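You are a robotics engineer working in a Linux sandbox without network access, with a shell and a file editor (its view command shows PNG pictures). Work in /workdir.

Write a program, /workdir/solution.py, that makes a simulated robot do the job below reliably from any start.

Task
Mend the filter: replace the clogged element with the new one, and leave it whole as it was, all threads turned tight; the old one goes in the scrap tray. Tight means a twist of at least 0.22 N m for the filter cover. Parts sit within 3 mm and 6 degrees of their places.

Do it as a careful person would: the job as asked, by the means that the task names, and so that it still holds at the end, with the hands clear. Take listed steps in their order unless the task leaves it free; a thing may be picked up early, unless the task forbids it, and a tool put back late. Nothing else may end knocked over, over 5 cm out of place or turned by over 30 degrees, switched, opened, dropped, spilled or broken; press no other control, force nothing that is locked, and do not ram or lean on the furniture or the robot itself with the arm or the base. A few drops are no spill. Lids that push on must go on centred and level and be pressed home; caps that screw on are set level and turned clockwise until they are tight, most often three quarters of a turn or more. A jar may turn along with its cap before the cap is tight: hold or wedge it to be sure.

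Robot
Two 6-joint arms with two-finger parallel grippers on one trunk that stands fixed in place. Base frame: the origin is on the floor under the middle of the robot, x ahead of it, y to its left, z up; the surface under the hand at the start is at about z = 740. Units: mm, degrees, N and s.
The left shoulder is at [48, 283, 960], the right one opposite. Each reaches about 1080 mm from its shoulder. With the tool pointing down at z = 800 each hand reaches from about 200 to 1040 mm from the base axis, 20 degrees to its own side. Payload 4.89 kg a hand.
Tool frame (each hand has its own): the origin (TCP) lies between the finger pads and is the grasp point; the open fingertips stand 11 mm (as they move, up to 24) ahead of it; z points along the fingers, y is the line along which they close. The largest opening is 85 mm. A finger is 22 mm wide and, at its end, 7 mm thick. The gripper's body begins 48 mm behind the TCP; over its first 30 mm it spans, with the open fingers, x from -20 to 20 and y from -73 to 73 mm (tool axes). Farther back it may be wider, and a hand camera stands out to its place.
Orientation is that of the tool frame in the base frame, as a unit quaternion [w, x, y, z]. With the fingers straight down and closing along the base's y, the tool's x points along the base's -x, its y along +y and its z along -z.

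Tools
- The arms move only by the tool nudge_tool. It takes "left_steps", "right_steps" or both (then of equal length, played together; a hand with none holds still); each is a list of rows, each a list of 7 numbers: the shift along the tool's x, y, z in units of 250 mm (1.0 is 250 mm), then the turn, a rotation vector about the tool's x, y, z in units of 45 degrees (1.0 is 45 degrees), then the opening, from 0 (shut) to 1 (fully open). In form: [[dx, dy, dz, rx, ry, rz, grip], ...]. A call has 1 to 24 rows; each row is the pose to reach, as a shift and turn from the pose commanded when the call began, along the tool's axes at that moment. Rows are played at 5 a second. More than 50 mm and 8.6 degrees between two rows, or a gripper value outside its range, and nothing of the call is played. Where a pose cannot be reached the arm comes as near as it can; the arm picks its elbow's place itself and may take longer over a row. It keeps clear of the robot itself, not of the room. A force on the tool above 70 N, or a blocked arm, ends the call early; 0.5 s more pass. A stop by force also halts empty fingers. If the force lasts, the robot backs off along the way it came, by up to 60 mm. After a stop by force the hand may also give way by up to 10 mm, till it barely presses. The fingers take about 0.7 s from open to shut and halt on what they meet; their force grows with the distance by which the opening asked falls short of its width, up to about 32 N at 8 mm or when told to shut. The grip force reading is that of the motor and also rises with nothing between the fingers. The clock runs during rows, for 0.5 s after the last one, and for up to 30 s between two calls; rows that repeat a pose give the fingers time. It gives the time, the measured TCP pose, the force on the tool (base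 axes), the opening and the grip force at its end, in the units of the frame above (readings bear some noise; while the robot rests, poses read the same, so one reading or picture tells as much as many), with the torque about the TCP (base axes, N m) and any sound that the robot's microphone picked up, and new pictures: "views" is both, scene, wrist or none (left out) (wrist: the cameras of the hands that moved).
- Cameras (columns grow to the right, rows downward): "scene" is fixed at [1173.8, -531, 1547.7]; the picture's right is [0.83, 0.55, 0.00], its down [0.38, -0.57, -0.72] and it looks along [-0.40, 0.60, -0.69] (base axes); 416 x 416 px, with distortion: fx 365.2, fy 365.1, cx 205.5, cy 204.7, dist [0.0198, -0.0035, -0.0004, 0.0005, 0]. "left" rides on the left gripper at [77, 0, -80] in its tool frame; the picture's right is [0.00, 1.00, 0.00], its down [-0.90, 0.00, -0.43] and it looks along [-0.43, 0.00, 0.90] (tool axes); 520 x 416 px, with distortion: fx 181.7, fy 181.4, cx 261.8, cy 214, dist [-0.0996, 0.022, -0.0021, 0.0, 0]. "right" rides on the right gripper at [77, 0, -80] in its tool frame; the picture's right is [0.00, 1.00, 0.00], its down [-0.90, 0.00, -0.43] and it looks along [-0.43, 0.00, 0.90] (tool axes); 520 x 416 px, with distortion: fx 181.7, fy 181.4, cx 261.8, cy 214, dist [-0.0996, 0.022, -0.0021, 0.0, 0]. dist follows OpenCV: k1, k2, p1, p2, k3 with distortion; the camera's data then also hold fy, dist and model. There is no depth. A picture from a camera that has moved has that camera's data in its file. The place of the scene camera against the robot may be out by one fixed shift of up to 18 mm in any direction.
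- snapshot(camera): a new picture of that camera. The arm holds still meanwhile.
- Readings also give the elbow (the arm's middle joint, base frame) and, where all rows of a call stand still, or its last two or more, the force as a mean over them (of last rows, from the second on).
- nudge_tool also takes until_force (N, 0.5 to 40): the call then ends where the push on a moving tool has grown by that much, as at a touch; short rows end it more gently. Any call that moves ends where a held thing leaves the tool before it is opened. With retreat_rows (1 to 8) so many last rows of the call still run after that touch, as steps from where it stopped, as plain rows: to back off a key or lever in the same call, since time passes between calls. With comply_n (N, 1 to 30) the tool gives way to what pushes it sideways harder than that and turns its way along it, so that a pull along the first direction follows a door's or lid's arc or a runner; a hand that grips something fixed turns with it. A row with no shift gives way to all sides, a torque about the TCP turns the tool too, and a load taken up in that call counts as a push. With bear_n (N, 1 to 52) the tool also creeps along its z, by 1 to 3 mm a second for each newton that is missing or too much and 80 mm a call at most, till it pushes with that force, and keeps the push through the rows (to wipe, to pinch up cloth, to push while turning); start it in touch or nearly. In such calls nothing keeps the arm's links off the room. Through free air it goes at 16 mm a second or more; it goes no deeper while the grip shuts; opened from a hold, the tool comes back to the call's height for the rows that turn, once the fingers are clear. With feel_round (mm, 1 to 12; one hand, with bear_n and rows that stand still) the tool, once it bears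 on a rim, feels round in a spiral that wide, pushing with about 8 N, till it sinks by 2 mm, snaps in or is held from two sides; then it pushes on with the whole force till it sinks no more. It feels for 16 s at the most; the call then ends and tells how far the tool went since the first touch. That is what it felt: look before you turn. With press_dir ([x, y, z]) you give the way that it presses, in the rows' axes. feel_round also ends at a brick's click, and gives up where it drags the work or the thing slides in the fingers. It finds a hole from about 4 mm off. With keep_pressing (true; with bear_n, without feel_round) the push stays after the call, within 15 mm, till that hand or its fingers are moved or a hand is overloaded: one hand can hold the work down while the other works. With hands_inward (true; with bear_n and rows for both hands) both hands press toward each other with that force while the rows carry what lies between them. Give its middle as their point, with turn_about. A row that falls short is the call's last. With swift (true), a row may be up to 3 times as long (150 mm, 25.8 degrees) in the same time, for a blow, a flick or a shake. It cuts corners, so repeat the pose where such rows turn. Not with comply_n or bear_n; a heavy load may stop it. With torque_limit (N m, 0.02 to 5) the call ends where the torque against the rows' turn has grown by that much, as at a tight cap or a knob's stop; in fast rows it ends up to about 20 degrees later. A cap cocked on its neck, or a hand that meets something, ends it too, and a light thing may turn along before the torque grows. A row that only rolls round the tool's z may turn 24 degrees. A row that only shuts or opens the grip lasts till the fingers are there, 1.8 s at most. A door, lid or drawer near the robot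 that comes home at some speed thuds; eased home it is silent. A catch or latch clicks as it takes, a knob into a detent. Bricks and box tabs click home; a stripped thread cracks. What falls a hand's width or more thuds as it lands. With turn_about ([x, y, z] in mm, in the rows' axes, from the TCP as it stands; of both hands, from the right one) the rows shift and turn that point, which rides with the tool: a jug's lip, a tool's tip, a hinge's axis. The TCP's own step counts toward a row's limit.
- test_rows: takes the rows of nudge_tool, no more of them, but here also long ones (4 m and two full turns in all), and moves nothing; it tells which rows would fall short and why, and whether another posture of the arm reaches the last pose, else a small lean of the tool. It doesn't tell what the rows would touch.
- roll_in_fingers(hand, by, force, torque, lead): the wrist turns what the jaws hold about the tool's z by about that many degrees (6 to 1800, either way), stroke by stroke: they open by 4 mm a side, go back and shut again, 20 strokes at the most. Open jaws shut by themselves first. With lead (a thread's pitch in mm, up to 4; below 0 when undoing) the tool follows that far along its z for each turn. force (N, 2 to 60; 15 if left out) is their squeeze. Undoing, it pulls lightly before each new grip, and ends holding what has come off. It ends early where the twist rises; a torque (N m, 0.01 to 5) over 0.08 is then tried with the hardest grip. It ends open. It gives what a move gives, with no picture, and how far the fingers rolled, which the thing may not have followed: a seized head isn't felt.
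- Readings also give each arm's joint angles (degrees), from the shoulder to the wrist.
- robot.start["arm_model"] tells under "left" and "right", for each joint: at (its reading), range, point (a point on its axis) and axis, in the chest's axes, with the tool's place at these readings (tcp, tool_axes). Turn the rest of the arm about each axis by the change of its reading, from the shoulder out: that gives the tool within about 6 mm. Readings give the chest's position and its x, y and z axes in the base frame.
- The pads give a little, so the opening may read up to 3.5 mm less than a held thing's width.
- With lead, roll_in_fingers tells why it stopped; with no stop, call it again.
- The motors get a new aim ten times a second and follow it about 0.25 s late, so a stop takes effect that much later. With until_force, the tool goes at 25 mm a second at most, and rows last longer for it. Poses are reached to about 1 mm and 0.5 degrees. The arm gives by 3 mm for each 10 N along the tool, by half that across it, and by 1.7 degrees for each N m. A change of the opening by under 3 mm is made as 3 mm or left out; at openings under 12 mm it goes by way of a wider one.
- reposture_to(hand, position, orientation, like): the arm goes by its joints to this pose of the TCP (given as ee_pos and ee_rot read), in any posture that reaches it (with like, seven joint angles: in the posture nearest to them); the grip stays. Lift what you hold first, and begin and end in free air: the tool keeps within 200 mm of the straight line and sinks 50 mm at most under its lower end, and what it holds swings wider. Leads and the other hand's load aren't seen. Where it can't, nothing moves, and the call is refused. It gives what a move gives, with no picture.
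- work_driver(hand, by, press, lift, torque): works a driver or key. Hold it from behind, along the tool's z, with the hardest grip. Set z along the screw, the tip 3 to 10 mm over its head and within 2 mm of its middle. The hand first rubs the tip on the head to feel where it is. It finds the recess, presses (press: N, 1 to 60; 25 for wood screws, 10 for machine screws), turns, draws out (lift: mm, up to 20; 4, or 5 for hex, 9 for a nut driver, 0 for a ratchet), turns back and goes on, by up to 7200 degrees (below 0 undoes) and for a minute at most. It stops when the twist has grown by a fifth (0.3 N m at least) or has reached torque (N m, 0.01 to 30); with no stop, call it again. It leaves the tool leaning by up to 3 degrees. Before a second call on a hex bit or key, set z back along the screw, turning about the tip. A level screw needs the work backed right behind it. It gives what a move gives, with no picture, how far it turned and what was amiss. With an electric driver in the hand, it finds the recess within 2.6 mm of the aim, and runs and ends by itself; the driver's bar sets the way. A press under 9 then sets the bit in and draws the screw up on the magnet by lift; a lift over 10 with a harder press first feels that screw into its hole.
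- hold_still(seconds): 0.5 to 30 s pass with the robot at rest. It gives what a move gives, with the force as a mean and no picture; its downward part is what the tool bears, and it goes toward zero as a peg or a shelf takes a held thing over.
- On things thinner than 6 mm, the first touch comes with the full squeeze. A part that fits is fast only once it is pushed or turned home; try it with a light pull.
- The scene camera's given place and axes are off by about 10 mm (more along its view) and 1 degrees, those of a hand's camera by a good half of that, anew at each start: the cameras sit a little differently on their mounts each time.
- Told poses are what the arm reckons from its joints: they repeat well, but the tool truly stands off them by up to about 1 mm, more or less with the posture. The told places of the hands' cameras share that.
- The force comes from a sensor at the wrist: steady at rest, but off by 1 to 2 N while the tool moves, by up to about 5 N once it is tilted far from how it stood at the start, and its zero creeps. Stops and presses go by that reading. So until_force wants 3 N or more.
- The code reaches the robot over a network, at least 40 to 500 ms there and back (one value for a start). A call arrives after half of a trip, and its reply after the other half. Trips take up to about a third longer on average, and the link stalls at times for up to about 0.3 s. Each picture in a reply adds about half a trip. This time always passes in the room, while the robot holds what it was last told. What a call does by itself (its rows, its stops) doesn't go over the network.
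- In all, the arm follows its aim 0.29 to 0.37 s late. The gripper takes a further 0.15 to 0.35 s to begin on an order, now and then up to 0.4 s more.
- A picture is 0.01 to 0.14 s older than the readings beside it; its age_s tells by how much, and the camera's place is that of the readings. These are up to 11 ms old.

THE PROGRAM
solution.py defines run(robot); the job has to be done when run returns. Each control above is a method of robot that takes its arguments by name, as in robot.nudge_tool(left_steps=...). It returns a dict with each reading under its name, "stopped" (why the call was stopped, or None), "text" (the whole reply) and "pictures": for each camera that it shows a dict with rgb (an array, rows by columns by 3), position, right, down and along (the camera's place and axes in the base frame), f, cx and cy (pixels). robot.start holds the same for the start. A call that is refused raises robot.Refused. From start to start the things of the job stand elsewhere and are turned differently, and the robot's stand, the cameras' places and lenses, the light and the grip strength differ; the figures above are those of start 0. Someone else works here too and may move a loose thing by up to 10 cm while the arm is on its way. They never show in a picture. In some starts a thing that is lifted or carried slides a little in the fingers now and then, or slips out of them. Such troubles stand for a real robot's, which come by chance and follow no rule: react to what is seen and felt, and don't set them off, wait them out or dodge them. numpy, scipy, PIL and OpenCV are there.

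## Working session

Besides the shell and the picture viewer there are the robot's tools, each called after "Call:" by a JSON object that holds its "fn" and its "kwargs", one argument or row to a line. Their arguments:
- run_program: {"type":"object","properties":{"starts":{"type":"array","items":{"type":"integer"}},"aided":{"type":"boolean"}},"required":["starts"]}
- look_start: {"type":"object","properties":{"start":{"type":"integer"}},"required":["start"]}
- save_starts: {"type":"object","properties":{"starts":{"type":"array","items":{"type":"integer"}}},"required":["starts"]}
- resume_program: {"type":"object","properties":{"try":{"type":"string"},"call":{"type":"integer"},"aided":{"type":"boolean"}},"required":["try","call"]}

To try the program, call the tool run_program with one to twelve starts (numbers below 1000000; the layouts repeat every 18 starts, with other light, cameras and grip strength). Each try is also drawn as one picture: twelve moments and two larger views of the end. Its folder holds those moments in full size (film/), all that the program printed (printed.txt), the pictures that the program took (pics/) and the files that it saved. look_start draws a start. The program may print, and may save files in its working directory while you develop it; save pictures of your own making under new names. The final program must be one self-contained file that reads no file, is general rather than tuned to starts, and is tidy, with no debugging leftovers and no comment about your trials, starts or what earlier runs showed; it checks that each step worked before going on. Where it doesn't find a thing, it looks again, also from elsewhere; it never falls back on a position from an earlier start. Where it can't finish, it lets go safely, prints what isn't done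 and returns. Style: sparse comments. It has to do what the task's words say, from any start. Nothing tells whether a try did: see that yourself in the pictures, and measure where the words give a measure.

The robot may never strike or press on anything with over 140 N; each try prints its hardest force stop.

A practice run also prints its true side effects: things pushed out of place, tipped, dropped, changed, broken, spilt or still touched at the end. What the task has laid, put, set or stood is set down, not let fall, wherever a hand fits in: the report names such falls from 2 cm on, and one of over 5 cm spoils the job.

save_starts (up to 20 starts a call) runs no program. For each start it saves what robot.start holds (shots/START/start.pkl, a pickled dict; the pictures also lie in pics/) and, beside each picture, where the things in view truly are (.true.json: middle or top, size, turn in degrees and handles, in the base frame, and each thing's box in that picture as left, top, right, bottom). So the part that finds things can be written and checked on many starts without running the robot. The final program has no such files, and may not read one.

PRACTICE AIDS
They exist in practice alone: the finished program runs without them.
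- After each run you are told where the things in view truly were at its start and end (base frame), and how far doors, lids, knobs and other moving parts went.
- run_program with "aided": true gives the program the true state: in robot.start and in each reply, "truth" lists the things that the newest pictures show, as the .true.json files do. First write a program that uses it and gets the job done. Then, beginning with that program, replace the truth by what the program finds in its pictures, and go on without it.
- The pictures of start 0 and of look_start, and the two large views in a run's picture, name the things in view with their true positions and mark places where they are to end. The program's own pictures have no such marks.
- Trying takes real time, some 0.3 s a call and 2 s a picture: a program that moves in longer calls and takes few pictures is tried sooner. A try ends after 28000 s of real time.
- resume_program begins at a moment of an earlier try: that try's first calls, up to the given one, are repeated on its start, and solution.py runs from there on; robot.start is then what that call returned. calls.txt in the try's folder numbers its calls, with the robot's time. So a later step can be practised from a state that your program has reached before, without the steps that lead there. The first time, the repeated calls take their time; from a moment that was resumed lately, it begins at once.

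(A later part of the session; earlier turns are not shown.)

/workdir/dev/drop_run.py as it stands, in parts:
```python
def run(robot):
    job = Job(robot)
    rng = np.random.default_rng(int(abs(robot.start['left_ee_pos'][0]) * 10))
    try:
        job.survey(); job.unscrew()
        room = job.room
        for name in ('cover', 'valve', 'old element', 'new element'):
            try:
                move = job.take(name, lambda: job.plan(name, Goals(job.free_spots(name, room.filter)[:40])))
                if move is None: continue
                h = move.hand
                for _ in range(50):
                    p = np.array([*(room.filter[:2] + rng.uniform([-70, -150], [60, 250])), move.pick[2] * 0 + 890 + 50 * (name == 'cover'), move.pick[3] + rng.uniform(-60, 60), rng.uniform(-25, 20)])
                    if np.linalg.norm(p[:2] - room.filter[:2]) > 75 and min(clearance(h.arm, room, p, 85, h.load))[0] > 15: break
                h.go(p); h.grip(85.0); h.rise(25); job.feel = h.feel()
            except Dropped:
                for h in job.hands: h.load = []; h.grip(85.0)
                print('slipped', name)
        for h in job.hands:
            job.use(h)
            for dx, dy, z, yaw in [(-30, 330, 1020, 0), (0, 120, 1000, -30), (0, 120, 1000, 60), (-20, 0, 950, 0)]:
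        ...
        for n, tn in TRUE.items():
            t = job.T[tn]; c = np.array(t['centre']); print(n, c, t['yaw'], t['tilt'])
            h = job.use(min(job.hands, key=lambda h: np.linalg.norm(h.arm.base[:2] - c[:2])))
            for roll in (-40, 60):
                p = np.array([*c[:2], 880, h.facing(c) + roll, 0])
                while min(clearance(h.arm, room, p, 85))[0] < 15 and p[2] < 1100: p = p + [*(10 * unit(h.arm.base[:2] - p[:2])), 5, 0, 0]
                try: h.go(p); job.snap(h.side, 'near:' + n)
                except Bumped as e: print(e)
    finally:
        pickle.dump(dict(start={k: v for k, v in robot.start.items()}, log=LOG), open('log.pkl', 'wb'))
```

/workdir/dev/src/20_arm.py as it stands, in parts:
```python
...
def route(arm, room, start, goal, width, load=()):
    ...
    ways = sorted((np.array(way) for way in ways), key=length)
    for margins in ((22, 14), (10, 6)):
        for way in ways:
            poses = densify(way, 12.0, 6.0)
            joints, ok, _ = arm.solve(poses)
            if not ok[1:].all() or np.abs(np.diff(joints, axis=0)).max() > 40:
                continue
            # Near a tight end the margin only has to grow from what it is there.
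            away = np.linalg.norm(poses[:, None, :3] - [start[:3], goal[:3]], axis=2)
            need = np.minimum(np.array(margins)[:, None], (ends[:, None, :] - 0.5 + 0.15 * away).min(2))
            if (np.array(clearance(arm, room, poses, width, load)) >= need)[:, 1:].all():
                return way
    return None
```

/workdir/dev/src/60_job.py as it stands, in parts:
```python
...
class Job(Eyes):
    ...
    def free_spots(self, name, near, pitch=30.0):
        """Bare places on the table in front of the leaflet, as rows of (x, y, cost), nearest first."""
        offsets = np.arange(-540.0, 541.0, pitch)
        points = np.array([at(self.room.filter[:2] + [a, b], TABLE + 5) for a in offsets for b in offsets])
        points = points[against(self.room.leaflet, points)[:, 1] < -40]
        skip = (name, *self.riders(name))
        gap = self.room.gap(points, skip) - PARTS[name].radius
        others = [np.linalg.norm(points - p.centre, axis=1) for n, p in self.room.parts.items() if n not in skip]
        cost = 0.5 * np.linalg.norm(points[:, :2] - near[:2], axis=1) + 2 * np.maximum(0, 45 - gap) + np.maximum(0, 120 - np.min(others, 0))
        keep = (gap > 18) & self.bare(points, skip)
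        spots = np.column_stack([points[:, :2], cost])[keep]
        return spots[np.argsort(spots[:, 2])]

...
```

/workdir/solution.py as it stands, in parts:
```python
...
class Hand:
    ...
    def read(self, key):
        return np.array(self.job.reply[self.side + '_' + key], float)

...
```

```bash
cd /workdir && cat > dev/build.sh <<'E'
#!/bin/bash
# usage: build.sh file...  (between plan and job: $1 ; after job: $2)
cd /workdir
cat dev/src/{00_head,10_parts,20_arm,30_hand,40_plan}.py "$1" dev/src/60_job.py "$2" > solution.py
E
chmod +x dev/build.sh; dev/build.sh dev/aided.py dev/drop_run.py; python -c "import ast;ast.parse(open('solution.py').read())"
```

```text
(no output)
```

Call:
{"fn": "run_program", "kwargs": {
  "starts": [2,5,8,11,14,16],
  "aided": true
}}

```text
start 2: the program crashed; ended at 210 s after 108 calls; force stops 0; side effects: rf old was dropped, not set down; picture: runs/014_start2/film.png
truly, at the start (base frame, mm): new element middle [842.0, 217.0, 780.0], turned 123.0 degrees; filter cover middle [820.0, 60.0, 848.0], turned 90.0 degrees; scrap tray top [810.0, -190.0, 744.0], turned 92.0 degrees; leaflet middle [599.0, -70.0, 873.0], turned 95.0 degrees; wipes carton middle [480.0, 530.0, 795.0], turned 84.0 degrees
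truly, at the end (base frame, mm): new element middle [842.0, 217.0, 780.0], turned 123.0 degrees; bypass valve middle [740.0, 142.0, 754.0], turned 118.0 degrees; hold-down spring middle [781.0, 170.0, 751.0], turned -46.0 degrees; filter cover middle [921.0, -347.0, 770.0], turned -147.0 degrees; clogged element middle [749.0, -89.0, 760.0], turned -37.0 degrees; scrap tray top [810.0, -190.0, 744.0], turned 92.0 degrees; leaflet middle [598.0, -70.0, 873.0], turned 95.0 degrees; scrap tray middle [810.0, -190.0, 756.0], turned 92.0 degrees
Traceback (most recent call last):
  File "solution.py", line 910, in run
    move = job.take(name, lambda: job.plan(name, Goals(job.free_spots(name, room.filter)[:40])))
  File "solution.py", line 649, in take
    move = planner()
  File "solution.py", line 910, in <lambda>
    move = job.take(name, lambda: job.plan(name, Goals(job.free_spots(name, room.filter)[:40])))
                                                       ~~~~~~~~~~~~~~^^^^^^^^^^^^^^^^^^^
  File "solution.py", line 623, in free_spots
    cost = 0.5 * np.linalg.norm(points[:, :2] - near[:2], axis=1) + 2 * np.maximum(0, 45 - gap) + np.maximum(0, 120 - np.min(others, 0))
                                                                                                                      ~~~~~~^^^^^^^^^^^
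ValueError: zero-size array to reduction operation minimum which has no identity

start 5: the program crashed; ended at 197 s after 96 calls; force stops 0; side effects: none; picture: runs/014_start5/film.png
truly, at the start (base frame, mm): new element middle [720.0, 142.0, 780.0], turned -91.0 degrees; filter cover middle [820.0, 60.0, 848.0], turned 90.0 degrees; scrap tray top [810.0, -190.0, 744.0], turned 92.0 degrees; leaflet middle [539.0, -16.0, 873.0], turned 98.0 degrees; wipes carton middle [480.0, 530.0, 795.0], turned 84.0 degrees; scrap tray middle [810.0, -190.0, 756.0], turned 92.0 degrees
truly, at the end (base frame, mm): new element middle [720.0, 142.0, 780.0], turned -91.0 degrees; bypass valve middle [770.0, 200.0, 754.0], turned 65.0 degrees; hold-down spring middle [745.0, 211.0, 751.0], turned 60.0 degrees; filter cover middle [1076.0, 276.0, 770.0], turned 88.0 degrees; clogged element middle [701.0, -47.0, 760.0], turned 77.0 degrees; scrap tray top [810.0, -190.0, 744.0], turned 92.0 degrees; scrap tray middle [810.0, -190.0, 756.0], turned 92.0 degrees; leaflet middle [539.0, -16.0, 873.0], turned 98.0 degrees
Traceback (most recent call last):
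  File "solution.py", line 910, in run
    move = job.take(name, lambda: job.plan(name, Goals(job.free_spots(name, room.filter)[:40])))
  File "solution.py", line 649, in take
    move = planner()
  File "solution.py", line 910, in <lambda>
    move = job.take(name, lambda: job.plan(name, Goals(job.free_spots(name, room.filter)[:40])))
                                                       ~~~~~~~~~~~~~~^^^^^^^^^^^^^^^^^^^
  File "solution.py", line 623, in free_spots
    cost = 0.5 * np.linalg.norm(points[:, :2] - near[:2], axis=1) + 2 * np.maximum(0, 45 - gap) + np.maximum(0, 120 - np.min(others, 0))
                                                                                                                      ~~~~~~^^^^^^^^^^^
ValueError: zero-size array to reduction operation minimum which has no identity

start 8: the program crashed; ended at 182 s after 99 calls; force stops 0; side effects: none; picture: runs/014_start8/film.png
truly, at the start (base frame, mm): new element middle [768.0, 177.0, 780.0], turned -173.0 degrees; filter cover middle [770.0, 60.0, 848.0], turned 90.0 degrees; scrap tray top [760.0, -190.0, 744.0], turned 92.0 degrees; leaflet middle [489.0, 46.0, 873.0], turned 87.0 degrees; wipes carton middle [430.0, 530.0, 795.0], turned 84.0 degrees; scrap tray middle [760.0, -190.0, 756.0], turned 92.0 degrees
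truly, at the end (base frame, mm): new element middle [774.0, 176.0, 780.0], turned -173.0 degrees; bypass valve middle [657.0, 34.0, 754.0], turned 110.0 degrees; hold-down spring middle [754.0, -94.0, 751.0], turned 39.0 degrees; filter cover middle [714.0, 174.0, 770.0], turned 72.0 degrees; clogged element middle [733.0, 242.0, 780.0], turned 79.0 degrees; scrap tray top [760.0, -190.0, 744.0], turned 92.0 degrees; leaflet middle [489.0, 46.0, 873.0], turned 87.0 degrees; scrap tray middle [760.0, -190.0, 756.0], turned 92.0 degrees
Traceback (most recent call last):
  File "solution.py", line 910, in run
    move = job.take(name, lambda: job.plan(name, Goals(job.free_spots(name, room.filter)[:40])))
  File "solution.py", line 649, in take
    move = planner()
  File "solution.py", line 910, in <lambda>
    move = job.take(name, lambda: job.plan(name, Goals(job.free_spots(name, room.filter)[:40])))
                                                       ~~~~~~~~~~~~~~^^^^^^^^^^^^^^^^^^^
  File "solution.py", line 623, in free_spots
    cost = 0.5 * np.linalg.norm(points[:, :2] - near[:2], axis=1) + 2 * np.maximum(0, 45 - gap) + np.maximum(0, 120 - np.min(others, 0))
                                                                                                                      ~~~~~~^^^^^^^^^^^
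ValueError: zero-size array to reduction operation minimum which has no identity

start 11: the program crashed; ended at 226 s after 112 calls; force stops 0; side effects: none; picture: runs/014_start11/film.png
truly, at the start (base frame, mm): new element middle [833.0, 176.0, 780.0], turned 69.0 degrees; filter cover middle [820.0, 60.0, 848.0], turned 90.0 degrees; scrap tray top [810.0, -190.0, 744.0], turned 92.0 degrees; leaflet middle [538.0, 114.0, 873.0], turned 84.0 degrees; wipes carton middle [480.0, 530.0, 795.0], turned 84.0 degrees
truly, at the end (base frame, mm): new element middle [833.0, 176.0, 780.0], turned 69.0 degrees; bypass valve middle [721.0, 224.0, 754.0], turned -132.0 degrees; hold-down spring middle [683.0, 233.0, 751.0], turned -94.0 degrees; filter cover middle [1010.0, 239.0, 777.0], turned 156.0 degrees; clogged element middle [777.0, -83.0, 780.0], turned -73.0 degrees; scrap tray top [810.0, -190.0, 744.0], turned 92.0 degrees; scrap tray middle [810.0, -190.0, 756.0], turned 92.0 degrees; leaflet middle [538.0, 114.0, 873.0], turned 84.0 degrees
Traceback (most recent call last):
  File "solution.py", line 910, in run
    move = job.take(name, lambda: job.plan(name, Goals(job.free_spots(name, room.filter)[:40])))
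  File "solution.py", line 649, in take
    move = planner()
  File "solution.py", line 910, in <lambda>
    move = job.take(name, lambda: job.plan(name, Goals(job.free_spots(name, room.filter)[:40])))
                                                       ~~~~~~~~~~~~~~^^^^^^^^^^^^^^^^^^^
  File "solution.py", line 623, in free_spots
    cost = 0.5 * np.linalg.norm(points[:, :2] - near[:2], axis=1) + 2 * np.maximum(0, 45 - gap) + np.maximum(0, 120 - np.min(others, 0))
                                                                                                                      ~~~~~~^^^^^^^^^^^
ValueError: zero-size array to reduction operation minimum which has no identity

start 14: the program crashed; ended at 203 s after 100 calls; force stops 0; side effects: none; picture: runs/014_start14/film.png
truly, at the start (base frame, mm): new element middle [934.0, 174.0, 780.0], turned 160.0 degrees; filter cover middle [870.0, 60.0, 848.0], turned 90.0 degrees; scrap tray top [860.0, -190.0, 744.0], turned 92.0 degrees; wipes carton middle [530.0, 530.0, 795.0], turned 84.0 degrees; leaflet middle [612.0, 113.0, 873.0], turned 74.0 degrees; scrap tray middle [860.0, -190.0, 756.0], turned 92.0 degrees
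truly, at the end (base frame, mm): new element middle [934.0, 174.0, 780.0], turned 160.0 degrees; bypass valve middle [763.0, 181.0, 754.0], turned 4.0 degrees; hold-down spring middle [837.0, 165.0, 751.0], turned -38.0 degrees; filter cover middle [745.0, 97.0, 770.0], turned 30.0 degrees; clogged element middle [828.0, 259.0, 780.0], turned 159.0 degrees; scrap tray top [860.0, -190.0, 744.0], turned 92.0 degrees; leaflet middle [610.0, 113.0, 873.0], turned 75.0 degrees; wipes carton middle [530.0, 530.0, 795.0], turned 84.0 degrees
Traceback (most recent call last):
  File "solution.py", line 910, in run
    move = job.take(name, lambda: job.plan(name, Goals(job.free_spots(name, room.filter)[:40])))
  File "solution.py", line 649, in take
    move = planner()
  File "solution.py", line 910, in <lambda>
    move = job.take(name, lambda: job.plan(name, Goals(job.free_spots(name, room.filter)[:40])))
                                                       ~~~~~~~~~~~~~~^^^^^^^^^^^^^^^^^^^
  File "solution.py", line 623, in free_spots
    cost = 0.5 * np.linalg.norm(points[:, :2] - near[:2], axis=1) + 2 * np.maximum(0, 45 - gap) + np.maximum(0, 120 - np.min(others, 0))
                                                                                                                      ~~~~~~^^^^^^^^^^^
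ValueError: zero-size array to reduction operation minimum which has no identity

start 16: the program crashed; ended at 202 s after 106 calls; force stops 0; side effects: none; picture: runs/014_start16/film.png
truly, at the start (base frame, mm): new element middle [918.0, 178.0, 780.0], turned -8.0 degrees; filter cover middle [820.0, 10.0, 848.0], turned 90.0 degrees; scrap tray top [810.0, -240.0, 744.0], turned 92.0 degrees; scrap tray middle [810.0, -240.0, 756.0], turned 92.0 degrees; leaflet middle [528.0, -80.0, 873.0], turned 91.0 degrees; wipes carton middle [480.0, 480.0, 795.0], turned 84.0 degrees
truly, at the end (base frame, mm): new element middle [918.0, 178.0, 780.0], turned -8.0 degrees; bypass valve middle [865.0, 233.0, 753.0], turned 49.0 degrees; hold-down spring middle [866.0, 232.0, 769.0], turned 47.0 degrees; filter cover middle [746.0, 253.0, 770.0], turned 78.0 degrees; clogged element middle [841.0, 89.0, 768.0], turned 20.0 degrees; scrap tray top [810.0, -240.0, 744.0], turned 92.0 degrees; leaflet middle [528.0, -80.0, 873.0], turned 91.0 degrees; scrap tray middle [810.0, -240.0, 756.0], turned 92.0 degrees
Traceback (most recent call last):
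  File "solution.py", line 910, in run
    move = job.take(name, lambda: job.plan(name, Goals(job.free_spots(name, room.filter)[:40])))
  File "solution.py", line 649, in take
    move = planner()
  File "solution.py", line 910, in <lambda>
    move = job.take(name, lambda: job.plan(name, Goals(job.free_spots(name, room.filter)[:40])))
                                                       ~~~~~~~~~~~~~~^^^^^^^^^^^^^^^^^^^
  File "solution.py", line 623, in free_spots
    cost = 0.5 * np.linalg.norm(points[:, :2] - near[:2], axis=1) + 2 * np.maximum(0, 45 - gap) + np.maximum(0, 120 - np.min(others, 0))
                                                                                                                      ~~~~~~^^^^^^^^^^^
ValueError: zero-size array to reduction operation minimum which has no identity
```

```bash
cd /workdir && python - <<'E'
s=open('dev/src/60_job.py').read()
s=s.replace("others = [np.linalg.norm(points - p.centre, axis=1) for n, p in self.room.parts.items() if n not in skip]\n","others = [np.linalg.norm(points - p.centre, axis=1) for n, p in self.room.parts.items() if n not in skip] + [np.full(len(points), 999.0)]\n")
open('dev/src/60_job.py','w').write(s)
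s=open('dev/drop_run.py').read()
s=s.replace("for name in ('cover', 'valve', 'old element', 'new element'):","for name in ('new element', 'cover', 'valve', 'old element'):")
s=s.replace("890 + 50 * (name == 'cover')","890 + 50 * (name == 'cover')")
open('dev/drop_run.py','w').write(s)
E
dev/build.sh dev/aided.py dev/drop_run.py
```

```text
(no output)
```

Call:
{"fn": "run_program", "kwargs": {
  "starts": [2,5,8,11,14,16],
  "aided": true
}}

```text
start 2: the program crashed; ended at 152 s after 66 calls; force stops 0; side effects: none; picture: runs/015_start2/film.png
truly, at the start (base frame, mm): new element middle [842.0, 217.0, 780.0], turned 123.0 degrees; filter cover middle [820.0, 60.0, 848.0], turned 90.0 degrees; scrap tray top [810.0, -190.0, 744.0], turned 92.0 degrees; leaflet middle [599.0, -70.0, 873.0], turned 95.0 degrees; wipes carton middle [480.0, 530.0, 795.0], turned 84.0 degrees
truly, at the end (base frame, mm): new element middle [842.0, 217.0, 780.0], turned 123.0 degrees; filter cover middle [820.0, 60.0, 854.0], turned -1.0 degrees; scrap tray top [810.0, -190.0, 744.0], turned 92.0 degrees; leaflet middle [599.0, -70.0, 873.0], turned 95.0 degrees; scrap tray middle [810.0, -190.0, 756.0], turned 92.0 degrees
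Traceback (most recent call last):
  File "solution.py", line 910, in run
    move = job.take(name, lambda: job.plan(name, Goals(job.free_spots(name, room.filter)[:40])))
  File "solution.py", line 655, in take
    hand.go(raised(move.pick, move.hover))
    ~~~~~~~^^^^^^^^^^^^^^^^^^^^^^^^^^^^^^^
  File "solution.py", line 398, in go
    raise Bumped(f'no free way for the {self.side} hand')
<run_path>.Bumped: no free way for the left hand

start 5: the program crashed; ended at 134 s after 62 calls; force stops 0; side effects: none; picture: runs/015_start5/film.png
truly, at the start (base frame, mm): new element middle [720.0, 142.0, 780.0], turned -91.0 degrees; filter cover middle [820.0, 60.0, 848.0], turned 90.0 degrees; scrap tray top [810.0, -190.0, 744.0], turned 92.0 degrees; leaflet middle [539.0, -16.0, 873.0], turned 98.0 degrees; wipes carton middle [480.0, 530.0, 795.0], turned 84.0 degrees; scrap tray middle [810.0, -190.0, 756.0], turned 92.0 degrees
truly, at the end (base frame, mm): new element middle [720.0, 142.0, 780.0], turned -91.0 degrees; filter cover middle [820.0, 60.0, 854.0], turned 90.0 degrees; scrap tray top [810.0, -190.0, 744.0], turned 92.0 degrees; scrap tray middle [810.0, -190.0, 756.0], turned 92.0 degrees; leaflet middle [539.0, -16.0, 873.0], turned 98.0 degrees
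Traceback (most recent call last):
  File "solution.py", line 910, in run
    move = job.take(name, lambda: job.plan(name, Goals(job.free_spots(name, room.filter)[:40])))
  File "solution.py", line 655, in take
    hand.go(raised(move.pick, move.hover))
    ~~~~~~~^^^^^^^^^^^^^^^^^^^^^^^^^^^^^^^
  File "solution.py", line 398, in go
    raise Bumped(f'no free way for the {self.side} hand')
<run_path>.Bumped: no free way for the left hand

start 8: the program crashed; ended at 121 s after 57 calls; force stops 0; side effects: none; picture: runs/015_start8/film.png
truly, at the start (base frame, mm): new element middle [768.0, 177.0, 780.0], turned -173.0 degrees; filter cover middle [770.0, 60.0, 848.0], turned 90.0 degrees; scrap tray top [760.0, -190.0, 744.0], turned 92.0 degrees; leaflet middle [489.0, 46.0, 873.0], turned 87.0 degrees; wipes carton middle [430.0, 530.0, 795.0], turned 84.0 degrees; scrap tray middle [760.0, -190.0, 756.0], turned 92.0 degrees
truly, at the end (base frame, mm): new element middle [768.0, 177.0, 780.0], turned -173.0 degrees; filter cover middle [770.0, 60.0, 854.0], turned 90.0 degrees; scrap tray top [760.0, -190.0, 744.0], turned 92.0 degrees; leaflet middle [489.0, 46.0, 873.0], turned 87.0 degrees; scrap tray middle [760.0, -190.0, 756.0], turned 92.0 degrees
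Traceback (most recent call last):
  File "solution.py", line 910, in run
    move = job.take(name, lambda: job.plan(name, Goals(job.free_spots(name, room.filter)[:40])))
  File "solution.py", line 655, in take
    hand.go(raised(move.pick, move.hover))
    ~~~~~~~^^^^^^^^^^^^^^^^^^^^^^^^^^^^^^^
  File "solution.py", line 398, in go
    raise Bumped(f'no free way for the {self.side} hand')
<run_path>.Bumped: no free way for the left hand

start 11: the program crashed; ended at 175 s after 78 calls; force stops 0; side effects: none; picture: runs/015_start11/film.png
truly, at the start (base frame, mm): new element middle [833.0, 176.0, 780.0], turned 69.0 degrees; filter cover middle [820.0, 60.0, 848.0], turned 90.0 degrees; scrap tray top [810.0, -190.0, 744.0], turned 92.0 degrees; leaflet middle [538.0, 114.0, 873.0], turned 84.0 degrees; wipes carton middle [480.0, 530.0, 795.0], turned 84.0 degrees
truly, at the end (base frame, mm): new element middle [833.0, 176.0, 780.0], turned 69.0 degrees; filter cover middle [820.0, 60.0, 854.0], turned -90.0 degrees; scrap tray top [810.0, -190.0, 744.0], turned 92.0 degrees; scrap tray middle [810.0, -190.0, 756.0], turned 92.0 degrees; leaflet middle [538.0, 114.0, 873.0], turned 84.0 degrees
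Traceback (most recent call last):
  File "solution.py", line 910, in run
    move = job.take(name, lambda: job.plan(name, Goals(job.free_spots(name, room.filter)[:40])))
  File "solution.py", line 655, in take
    hand.go(raised(move.pick, move.hover))
    ~~~~~~~^^^^^^^^^^^^^^^^^^^^^^^^^^^^^^^
  File "solution.py", line 398, in go
    raise Bumped(f'no free way for the {self.side} hand')
<run_path>.Bumped: no free way for the left hand

start 14: the program crashed; ended at 130 s after 57 calls; force stops 0; side effects: none; picture: runs/015_start14/film.png
truly, at the start (base frame, mm): new element middle [934.0, 174.0, 780.0], turned 160.0 degrees; filter cover middle [870.0, 60.0, 848.0], turned 90.0 degrees; scrap tray top [860.0, -190.0, 744.0], turned 92.0 degrees; wipes carton middle [530.0, 530.0, 795.0], turned 84.0 degrees; leaflet middle [612.0, 113.0, 873.0], turned 74.0 degrees; scrap tray middle [860.0, -190.0, 756.0], turned 92.0 degrees
truly, at the end (base frame, mm): new element middle [934.0, 174.0, 780.0], turned 160.0 degrees; filter cover middle [870.0, 60.0, 854.0], turned 90.0 degrees; scrap tray top [860.0, -190.0, 744.0], turned 92.0 degrees; leaflet middle [612.0, 113.0, 873.0], turned 74.0 degrees; scrap tray middle [860.0, -190.0, 756.0], turned 92.0 degrees
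Traceback (most recent call last):
  File "solution.py", line 910, in run
    move = job.take(name, lambda: job.plan(name, Goals(job.free_spots(name, room.filter)[:40])))
  File "solution.py", line 655, in take
    hand.go(raised(move.pick, move.hover))
    ~~~~~~~^^^^^^^^^^^^^^^^^^^^^^^^^^^^^^^
  File "solution.py", line 398, in go
    raise Bumped(f'no free way for the {self.side} hand')
<run_path>.Bumped: no free way for the left hand

start 16: the program crashed; ended at 132 s after 62 calls; force stops 0; side effects: none; picture: runs/015_start16/film.png
truly, at the start (base frame, mm): new element middle [918.0, 178.0, 780.0], turned -8.0 degrees; filter cover middle [820.0, 10.0, 848.0], turned 90.0 degrees; scrap tray top [810.0, -240.0, 744.0], turned 92.0 degrees; scrap tray middle [810.0, -240.0, 756.0], turned 92.0 degrees; leaflet middle [528.0, -80.0, 873.0], turned 91.0 degrees; wipes carton middle [480.0, 480.0, 795.0], turned 84.0 degrees
truly, at the end (base frame, mm): new element middle [918.0, 178.0, 780.0], turned -8.0 degrees; filter cover middle [820.0, 11.0, 854.0], turned 91.0 degrees; scrap tray top [810.0, -240.0, 744.0], turned 92.0 degrees; scrap tray middle [810.0, -240.0, 756.0], turned 92.0 degrees; leaflet middle [528.0, -80.0, 873.0], turned 91.0 degrees
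Traceback (most recent call last):
  File "solution.py", line 910, in run
    move = job.take(name, lambda: job.plan(name, Goals(job.free_spots(name, room.filter)[:40])))
  File "solution.py", line 655, in take
    hand.go(raised(move.pick, move.hover))
    ~~~~~~~^^^^^^^^^^^^^^^^^^^^^^^^^^^^^^^
  File "solution.py", line 398, in go
    raise Bumped(f'no free way for the {self.side} hand')
<run_path>.Bumped: no free way for the left hand
```

```bash
cd /workdir && python - <<'E'
s=open('dev/src/20_arm.py').read()
s=s.replace("""            away = np.linalg.norm(poses[:, None, :3] - [start[:3], goal[:3]], axis=2)
""","""            rel = poses[:, None, :3] - [start[:3], goal[:3]]
            away = np.maximum(np.hypot(rel[..., 0], rel[..., 1]), np.abs(rel[..., 2]) - 45)
""")
open('dev/src/20_arm.py','w').write(s)
s=open('dev/drop_run.py').read()
s=s.replace("    finally:\n","    except Exception:\n        import traceback; print(traceback.format_exc()[-600:])\n    finally:\n")
open('dev/drop_run.py','w').write(s)
E
dev/build.sh dev/aided.py dev/drop_run.py
```

```text
(no output)
```

Call:
{"fn": "run_program", "kwargs": {
  "starts": [2,5,8,11,14,16],
  "aided": true
}}

```text
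start 2: the program ran to its end; ended at 322 s after 162 calls; force stops 0; side effects: rf cover on the floor; picture: runs/016_start2/film.png
truly, at the start (base frame, mm): new element middle [842.0, 217.0, 780.0], turned 123.0 degrees; filter cover middle [820.0, 60.0, 848.0], turned 90.0 degrees; scrap tray top [810.0, -190.0, 744.0], turned 92.0 degrees; leaflet middle [599.0, -70.0, 873.0], turned 95.0 degrees; wipes carton middle [480.0, 530.0, 795.0], turned 84.0 degrees
truly, at the end (base frame, mm): new element middle [810.0, -63.0, 780.0], turned 103.0 degrees; bypass valve middle [714.0, -92.0, 753.0], turned 78.0 degrees; hold-down spring middle [719.0, -165.0, 751.0], turned -93.0 degrees; clogged element middle [850.0, 249.0, 780.0], turned 142.0 degrees; scrap tray top [810.0, -190.0, 744.0], turned 92.0 degrees; scrap tray middle [810.0, -190.0, 756.0], turned 92.0 degrees; leaflet middle [599.0, -70.0, 873.0], turned 95.0 degrees; wipes carton middle [480.0, 530.0, 795.0], turned 84.0 degrees
cover [ -8. 306.  30.] -88.0 90
solution.py:359: RuntimeWarning: invalid value encountered in arcsin
  return heading(rel) - self.arm.sign * np.degrees(np.arcsin(self.arm.shifts[2] / np.linalg.norm(rel, axis=-1)))
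no free way for the left hand
no free way for the left hand
valve [714. -92. 753.] 78.0 0
spring [ 719. -165.  751.] -93.0 90
old element [850. 249. 780.] 142.0 0
new element [810. -63. 780.] 103.0 0

start 5: the program ran to its end; ended at 321 s after 168 calls; force stops 0; side effects: none; picture: runs/016_start5/film.png
truly, at the start (base frame, mm): new element middle [720.0, 142.0, 780.0], turned -91.0 degrees; filter cover middle [820.0, 60.0, 848.0], turned 90.0 degrees; scrap tray top [810.0, -190.0, 744.0], turned 92.0 degrees; leaflet middle [539.0, -16.0, 873.0], turned 98.0 degrees; wipes carton middle [480.0, 530.0, 795.0], turned 84.0 degrees; scrap tray middle [810.0, -190.0, 756.0], turned 92.0 degrees
truly, at the end (base frame, mm): new element middle [807.0, 287.0, 780.0], turned -87.0 degrees; bypass valve middle [807.0, -81.0, 754.0], turned 95.0 degrees; hold-down spring middle [649.0, 32.0, 751.0], turned -84.0 degrees; filter cover middle [514.0, 401.0, 770.0], turned 151.0 degrees; clogged element middle [760.0, 251.0, 780.0], turned 114.0 degrees; scrap tray top [810.0, -190.0, 744.0], turned 92.0 degrees; leaflet middle [539.0, -16.0, 873.0], turned 98.0 degrees; wipes carton middle [480.0, 530.0, 795.0], turned 84.0 degrees
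cover [514. 401. 770.] 151.0 90
valve [807. -81. 754.] 95.0 143
spring [649.  32. 751.] -84.0 90
old element [760. 251. 780.] 114.0 0
new element [807. 287. 780.] -87.0 0

start 8: the program ran to its end; ended at 292 s after 166 calls; force stops 0; side effects: rf old was dropped, not set down; picture: runs/016_start8/film.png
truly, at the start (base frame, mm): new element middle [768.0, 177.0, 780.0], turned -173.0 degrees; filter cover middle [770.0, 60.0, 848.0], turned 90.0 degrees; scrap tray top [760.0, -190.0, 744.0], turned 92.0 degrees; leaflet middle [489.0, 46.0, 873.0], turned 87.0 degrees; wipes carton middle [430.0, 530.0, 795.0], turned 84.0 degrees; scrap tray middle [760.0, -190.0, 756.0], turned 92.0 degrees
truly, at the end (base frame, mm): 
cover [ 638. -120.  770.] 103.0 90
valve [770.  60. 851.] 90.0 0
spring [798. 219. 751.] 51.0 180
old element [676. 180. 760.] 44.0 90
new element [733. 190. 780.] -157.0 0

start 11: the program ran to its end; ended at 305 s after 161 calls; force stops 0; side effects: none; picture: runs/016_start11/film.png
truly, at the start (base frame, mm): new element middle [833.0, 176.0, 780.0], turned 69.0 degrees; filter cover middle [820.0, 60.0, 848.0], turned 90.0 degrees; scrap tray top [810.0, -190.0, 744.0], turned 92.0 degrees; leaflet middle [538.0, 114.0, 873.0], turned 84.0 degrees; wipes carton middle [480.0, 530.0, 795.0], turned 84.0 degrees
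truly, at the end (base frame, mm): new element middle [851.0, 276.0, 780.0], turned 60.0 degrees; bypass valve middle [772.0, -51.0, 754.0], turned 24.0 degrees; hold-down spring middle [732.0, -111.0, 751.0], turned 40.0 degrees; filter cover middle [736.0, 291.0, 770.0], turned 3.0 degrees; clogged element middle [852.0, 227.0, 780.0], turned 36.0 degrees; scrap tray top [810.0, -190.0, 744.0], turned 92.0 degrees; leaflet middle [538.0, 114.0, 873.0], turned 84.0 degrees
cover [736. 291. 770.] 3.0 90
valve [772. -51. 754.] 24.0 42
spring [ 732. -111.  751.] 40.0 90
old element [852. 227. 780.] 36.0 0
new element [851. 276. 780.] 60.0 0

start 14: the program ran to its end; ended at 313 s after 161 calls; force stops 0; side effects: none; picture: runs/016_start14/film.png
truly, at the start (base frame, mm): new element middle [934.0, 174.0, 780.0], turned 160.0 degrees; filter cover middle [870.0, 60.0, 848.0], turned 90.0 degrees; scrap tray top [860.0, -190.0, 744.0], turned 92.0 degrees; wipes carton middle [530.0, 530.0, 795.0], turned 84.0 degrees; leaflet middle [612.0, 113.0, 873.0], turned 74.0 degrees; scrap tray middle [860.0, -190.0, 756.0], turned 92.0 degrees
truly, at the end (base frame, mm): new element middle [885.0, 186.0, 759.0], turned -39.0 degrees; bypass valve middle [989.0, 239.0, 754.0], turned -129.0 degrees; hold-down spring middle [819.0, 305.0, 751.0], turned 73.0 degrees; filter cover middle [1026.0, 95.0, 770.0], turned 56.0 degrees; clogged element middle [820.0, 248.0, 780.0], turned 135.0 degrees; scrap tray top [860.0, -190.0, 744.0], turned 92.0 degrees; leaflet middle [612.0, 113.0, 873.0], turned 74.0 degrees; scrap tray middle [860.0, -190.0, 756.0], turned 92.0 degrees
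cover [1026.   95.  770.] 56.0 90
valve [989. 239. 754.] -129.0 42
spring [819. 305. 751.] 73.0 90
old element [820. 248. 780.] 135.0 0
new element [885. 186. 759.] -39.0 90

start 16: the program ran to its end; ended at 295 s after 162 calls; force stops 0; side effects: none; picture: runs/016_start16/film.png
truly, at the start (base frame, mm): new element middle [918.0, 178.0, 780.0], turned -8.0 degrees; filter cover middle [820.0, 10.0, 848.0], turned 90.0 degrees; scrap tray top [810.0, -240.0, 744.0], turned 92.0 degrees; scrap tray middle [810.0, -240.0, 756.0], turned 92.0 degrees; leaflet middle [528.0, -80.0, 873.0], turned 91.0 degrees; wipes carton middle [480.0, 480.0, 795.0], turned 84.0 degrees
truly, at the end (base frame, mm): new element middle [834.0, 236.0, 780.0], turned 20.0 degrees; bypass valve middle [772.0, 48.0, 762.0], turned -2.0 degrees; hold-down spring middle [841.0, 120.0, 751.0], turned 102.0 degrees; filter cover middle [887.0, 214.0, 770.0], turned -101.0 degrees; clogged element middle [777.0, 198.0, 780.0], turned 133.0 degrees; scrap tray top [810.0, -240.0, 744.0], turned 92.0 degrees; leaflet middle [528.0, -80.0, 873.0], turned 91.0 degrees; wipes carton middle [480.0, 480.0, 795.0], turned 84.0 degrees
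cover [887. 214. 770.] -101.0 90
valve [772.  48. 762.] -2.0 42
spring [841. 120. 751.] 102.0 90
old element [777. 198. 780.] 133.0 0
new element [834. 236. 780.] 20.0 0
```

```bash
cd /workdir && cat > dev/logs.py <<'E'
import pickle, glob, numpy as np, cv2
def load(run): return pickle.load(open(f'/workdir/runs/{run}/log.pkl','rb'))
def sheet(ims, cols, out, labels=None):
    h=max(i.shape[0] for i in ims); w=max(i.shape[1] for i in ims)
    W=np.zeros((h*((len(ims)+cols-1)//cols),w*cols,3),np.uint8)
    for k,i in enumerate(ims):
        if i.ndim==2: i=np.dstack([i]*3)
        i=np.ascontiguousarray(i.astype(np.uint8))
        if labels: cv2.putText(i,str(labels[k]),(4,14),cv2.FONT_HERSHEY_SIMPLEX,.5,(0,255,0),1)
        W[h*(k//cols):h*(k//cols)+i.shape[0],w*(k%cols):w*(k%cols)+i.shape[1]]=i
    cv2.imwrite(out,W[:,:,::-1])
E
python - <<'E'
import sys; sys.path.insert(0,'/workdir/dev')
from logs import *
L=load('016_start14')['log']
print([(i,e['tag'],e['cam']) for i,e in enumerate(L)])
idx=[0,1,3,4,6,15,16,17,18,23,24,26]
sheet([L[i]['pic']['rgb'] for i in idx],3,'/workdir/pics/m.png',[f"{i} {L[i]['tag']}" for i in idx])
E
```

```text
[(0, 'over', 'right'), (1, 'calib', 'right'), (2, 'calib', 'right'), (3, 'over', 'left'), (4, 'calib', 'left'), (5, 'calib', 'left'), (6, 'calib', 'left'), (7, 'see:new element', 'left'), (8, 'held:new element', 'left'), (9, 'see:cover', 'left'), (10, 'held:cover', 'left'), (11, 'see:valve', 'left'), (12, 'held:valve', 'left'), (13, 'see:old element', 'left'), (14, 'held:old element', 'left'), (15, 'scan', 'left'), (16, 'scan', 'left'), (17, 'scan', 'left'), (18, 'scan', 'left'), (19, 'scan', 'right'), (20, 'scan', 'right'), (21, 'scan', 'right'), (22, 'scan', 'right'), (23, 'end', 'scene'), (24, 'near:cover', 'left'), (25, 'near:cover',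 'left'), (26, 'near:valve', 'left'), (27, 'near:valve', 'left'), (28, 'near:spring', 'left'), (29, 'near:spring', 'left'), (30, 'near:old element', 'left'), (31, 'near:old element', 'left'), (32, 'near:new element', 'left'), (33, 'near:new element', 'left')]
```

View /workdir/pics/m.png

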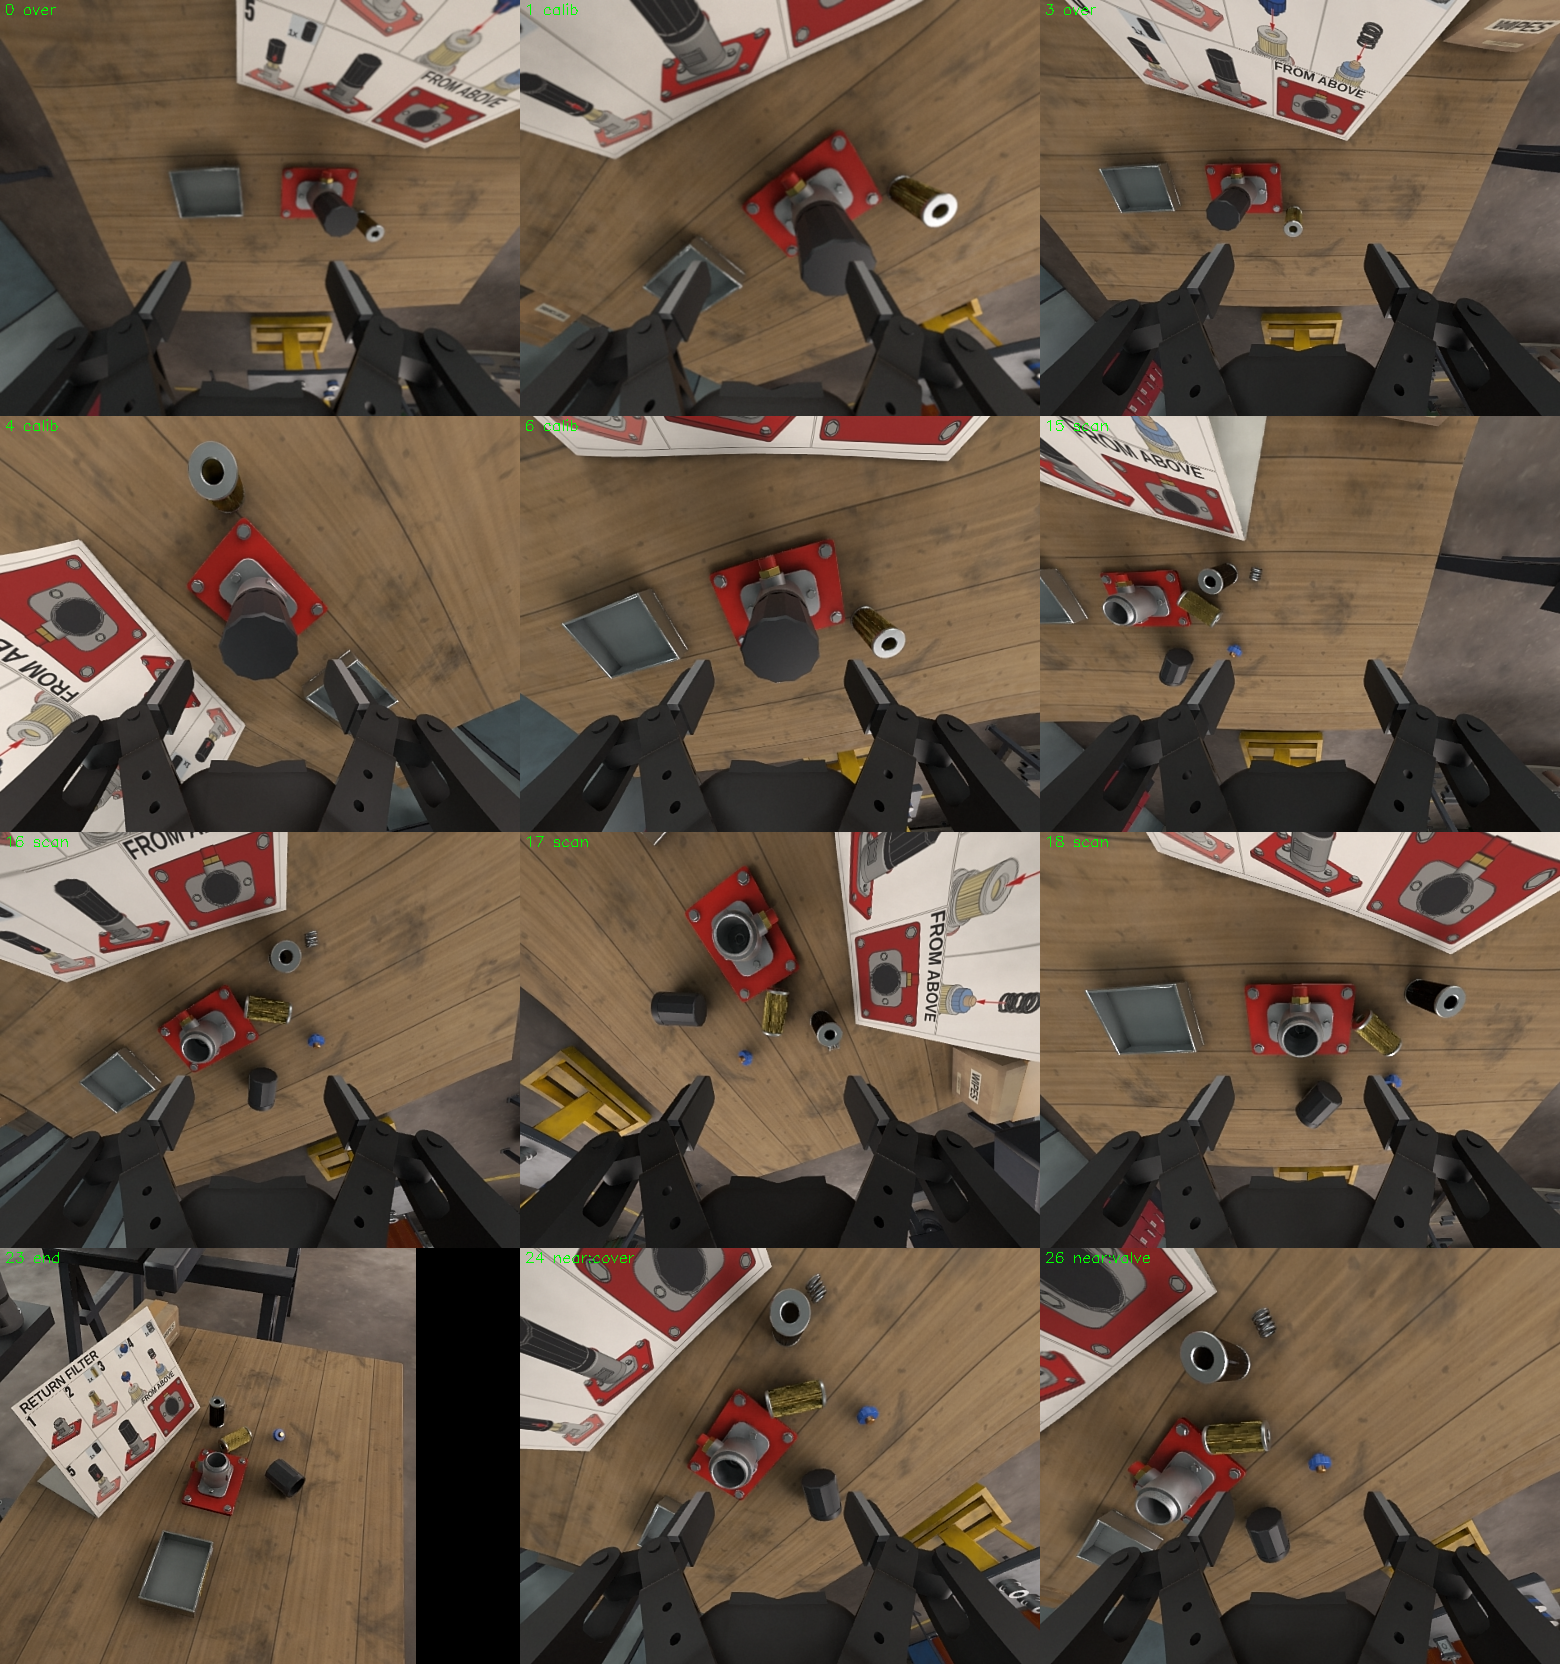

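```bash
cd /workdir && python - <<'E'
import sys; sys.path.insert(0,'/workdir/dev')
from logs import *
runs=sorted(r.split('/')[-2] for r in glob.glob('/workdir/runs/*/log.pkl'))
print(runs)
ims=[];lab=[]
seen=set()
for r in runs:
    s=r.split('start')[1]
    if s in seen: continue
    seen.add(s)
    L=load(r)['log']
    e=[e for e in L if e['tag']=='calib'][-1]
    ims.append(e['pic']['rgb'][30:300,100:420]); lab.append(r)
sheet(ims,5,'/workdir/pics/m.png',lab)
print({k:(v if k!='rgb' else v.shape) for k,v in e['pic'].items()})
print(list(e['truth'].values())[0])
E
```

```text
['011_start0', '012_start0', '012_start3', '012_start7', '013_start1', '013_start10', '013_start13', '013_start15', '013_start17', '013_start4', '013_start6', '013_start9', '014_start11', '014_start14', '014_start16', '014_start2', '014_start5', '014_start8', '015_start11', '015_start14', '015_start16', '015_start2', '015_start5', '015_start8', '016_start11', '016_start14', '016_start16', '016_start2', '016_start5', '016_start8']
{'position': array([697. ,  81.9, 996.6]), 'right': array([ 2.954e-01,  9.553e-01, -3.000e-04]), 'down': array([ 0.863 , -0.2667,  0.4289]), 'along': array([ 0.4096, -0.127 , -0.9034]), 'f': 181.7, 'cx': 261.8, 'cy': 214.0, 'fy': 181.4, 'dist': array([-0.0996,  0.022 , -0.0021,  0.    ,  0.    ]), 'model': 'radial', 'age_s': 0.022, 'rgb': (416, 520, 3)}
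{'name': 'new element', 'centre': [768.0, 177.0, 780.0], 'size': [39.0, 39.0, 80.0], 'yaw': -173.0, 'tilt': 0, 'foot_top_z': [740.0, 820.0]}
```

View /workdir/pics/m.png

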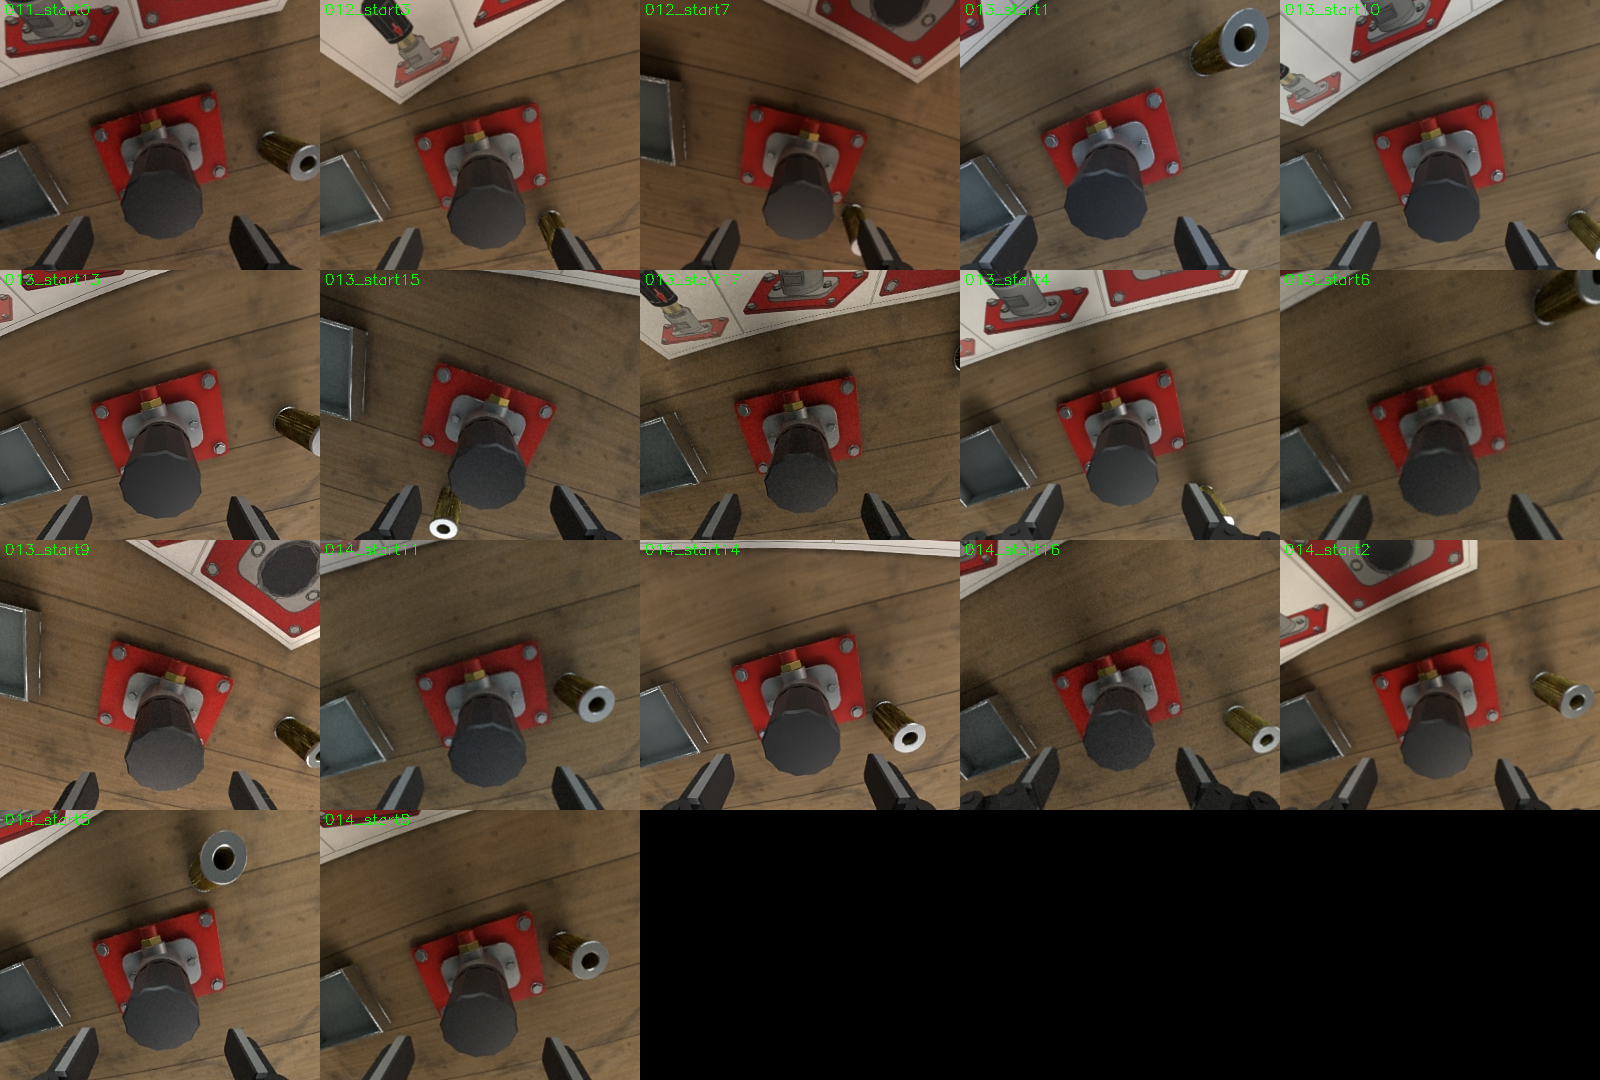

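```bash
cd /workdir && python - <<'E'
import sys; sys.path.insert(0,'/workdir/dev')
from logs import *
L=load('013_start9')['log']
print([(i,e['tag']) for i,e in enumerate(L)])
E_=[e for e in L if e['tag'].split(':')[0] in('see','held','carried')]
sheet([cv2.resize(e['pic']['rgb'][90:330,160:360],None,fx=1.3,fy=1.3,interpolation=cv2.INTER_CUBIC) for e in E_],6,'/workdir/pics/m.png',[e['tag'] for e in E_])
E
```

```text
[(0, 'over'), (1, 'calib'), (2, 'calib'), (3, 'over'), (4, 'calib'), (5, 'calib'), (6, 'calib'), (7, 'see:cover'), (8, 'held:cover'), (9, 'see:cover'), (10, 'see:valve'), (11, 'held:valve'), (12, 'see:valve'), (13, 'see:old element'), (14, 'held:old element'), (15, 'tray'), (16, 'see:old element'), (17, 'see:new element'), (18, 'held:new element'), (19, 'see:new element'), (20, 'see:new element'), (21, 'held:new element'), (22, 'carried:new element'), (23, 'see:new element'), (24, 'see:valve'), (25, 'held:valve'), (26, 'carried:valve'), (27, 'see:valve'), (28, 'see:cover'), (29, 'held:cover'), (30, 'carried:cover'), (31, 'end')]
```

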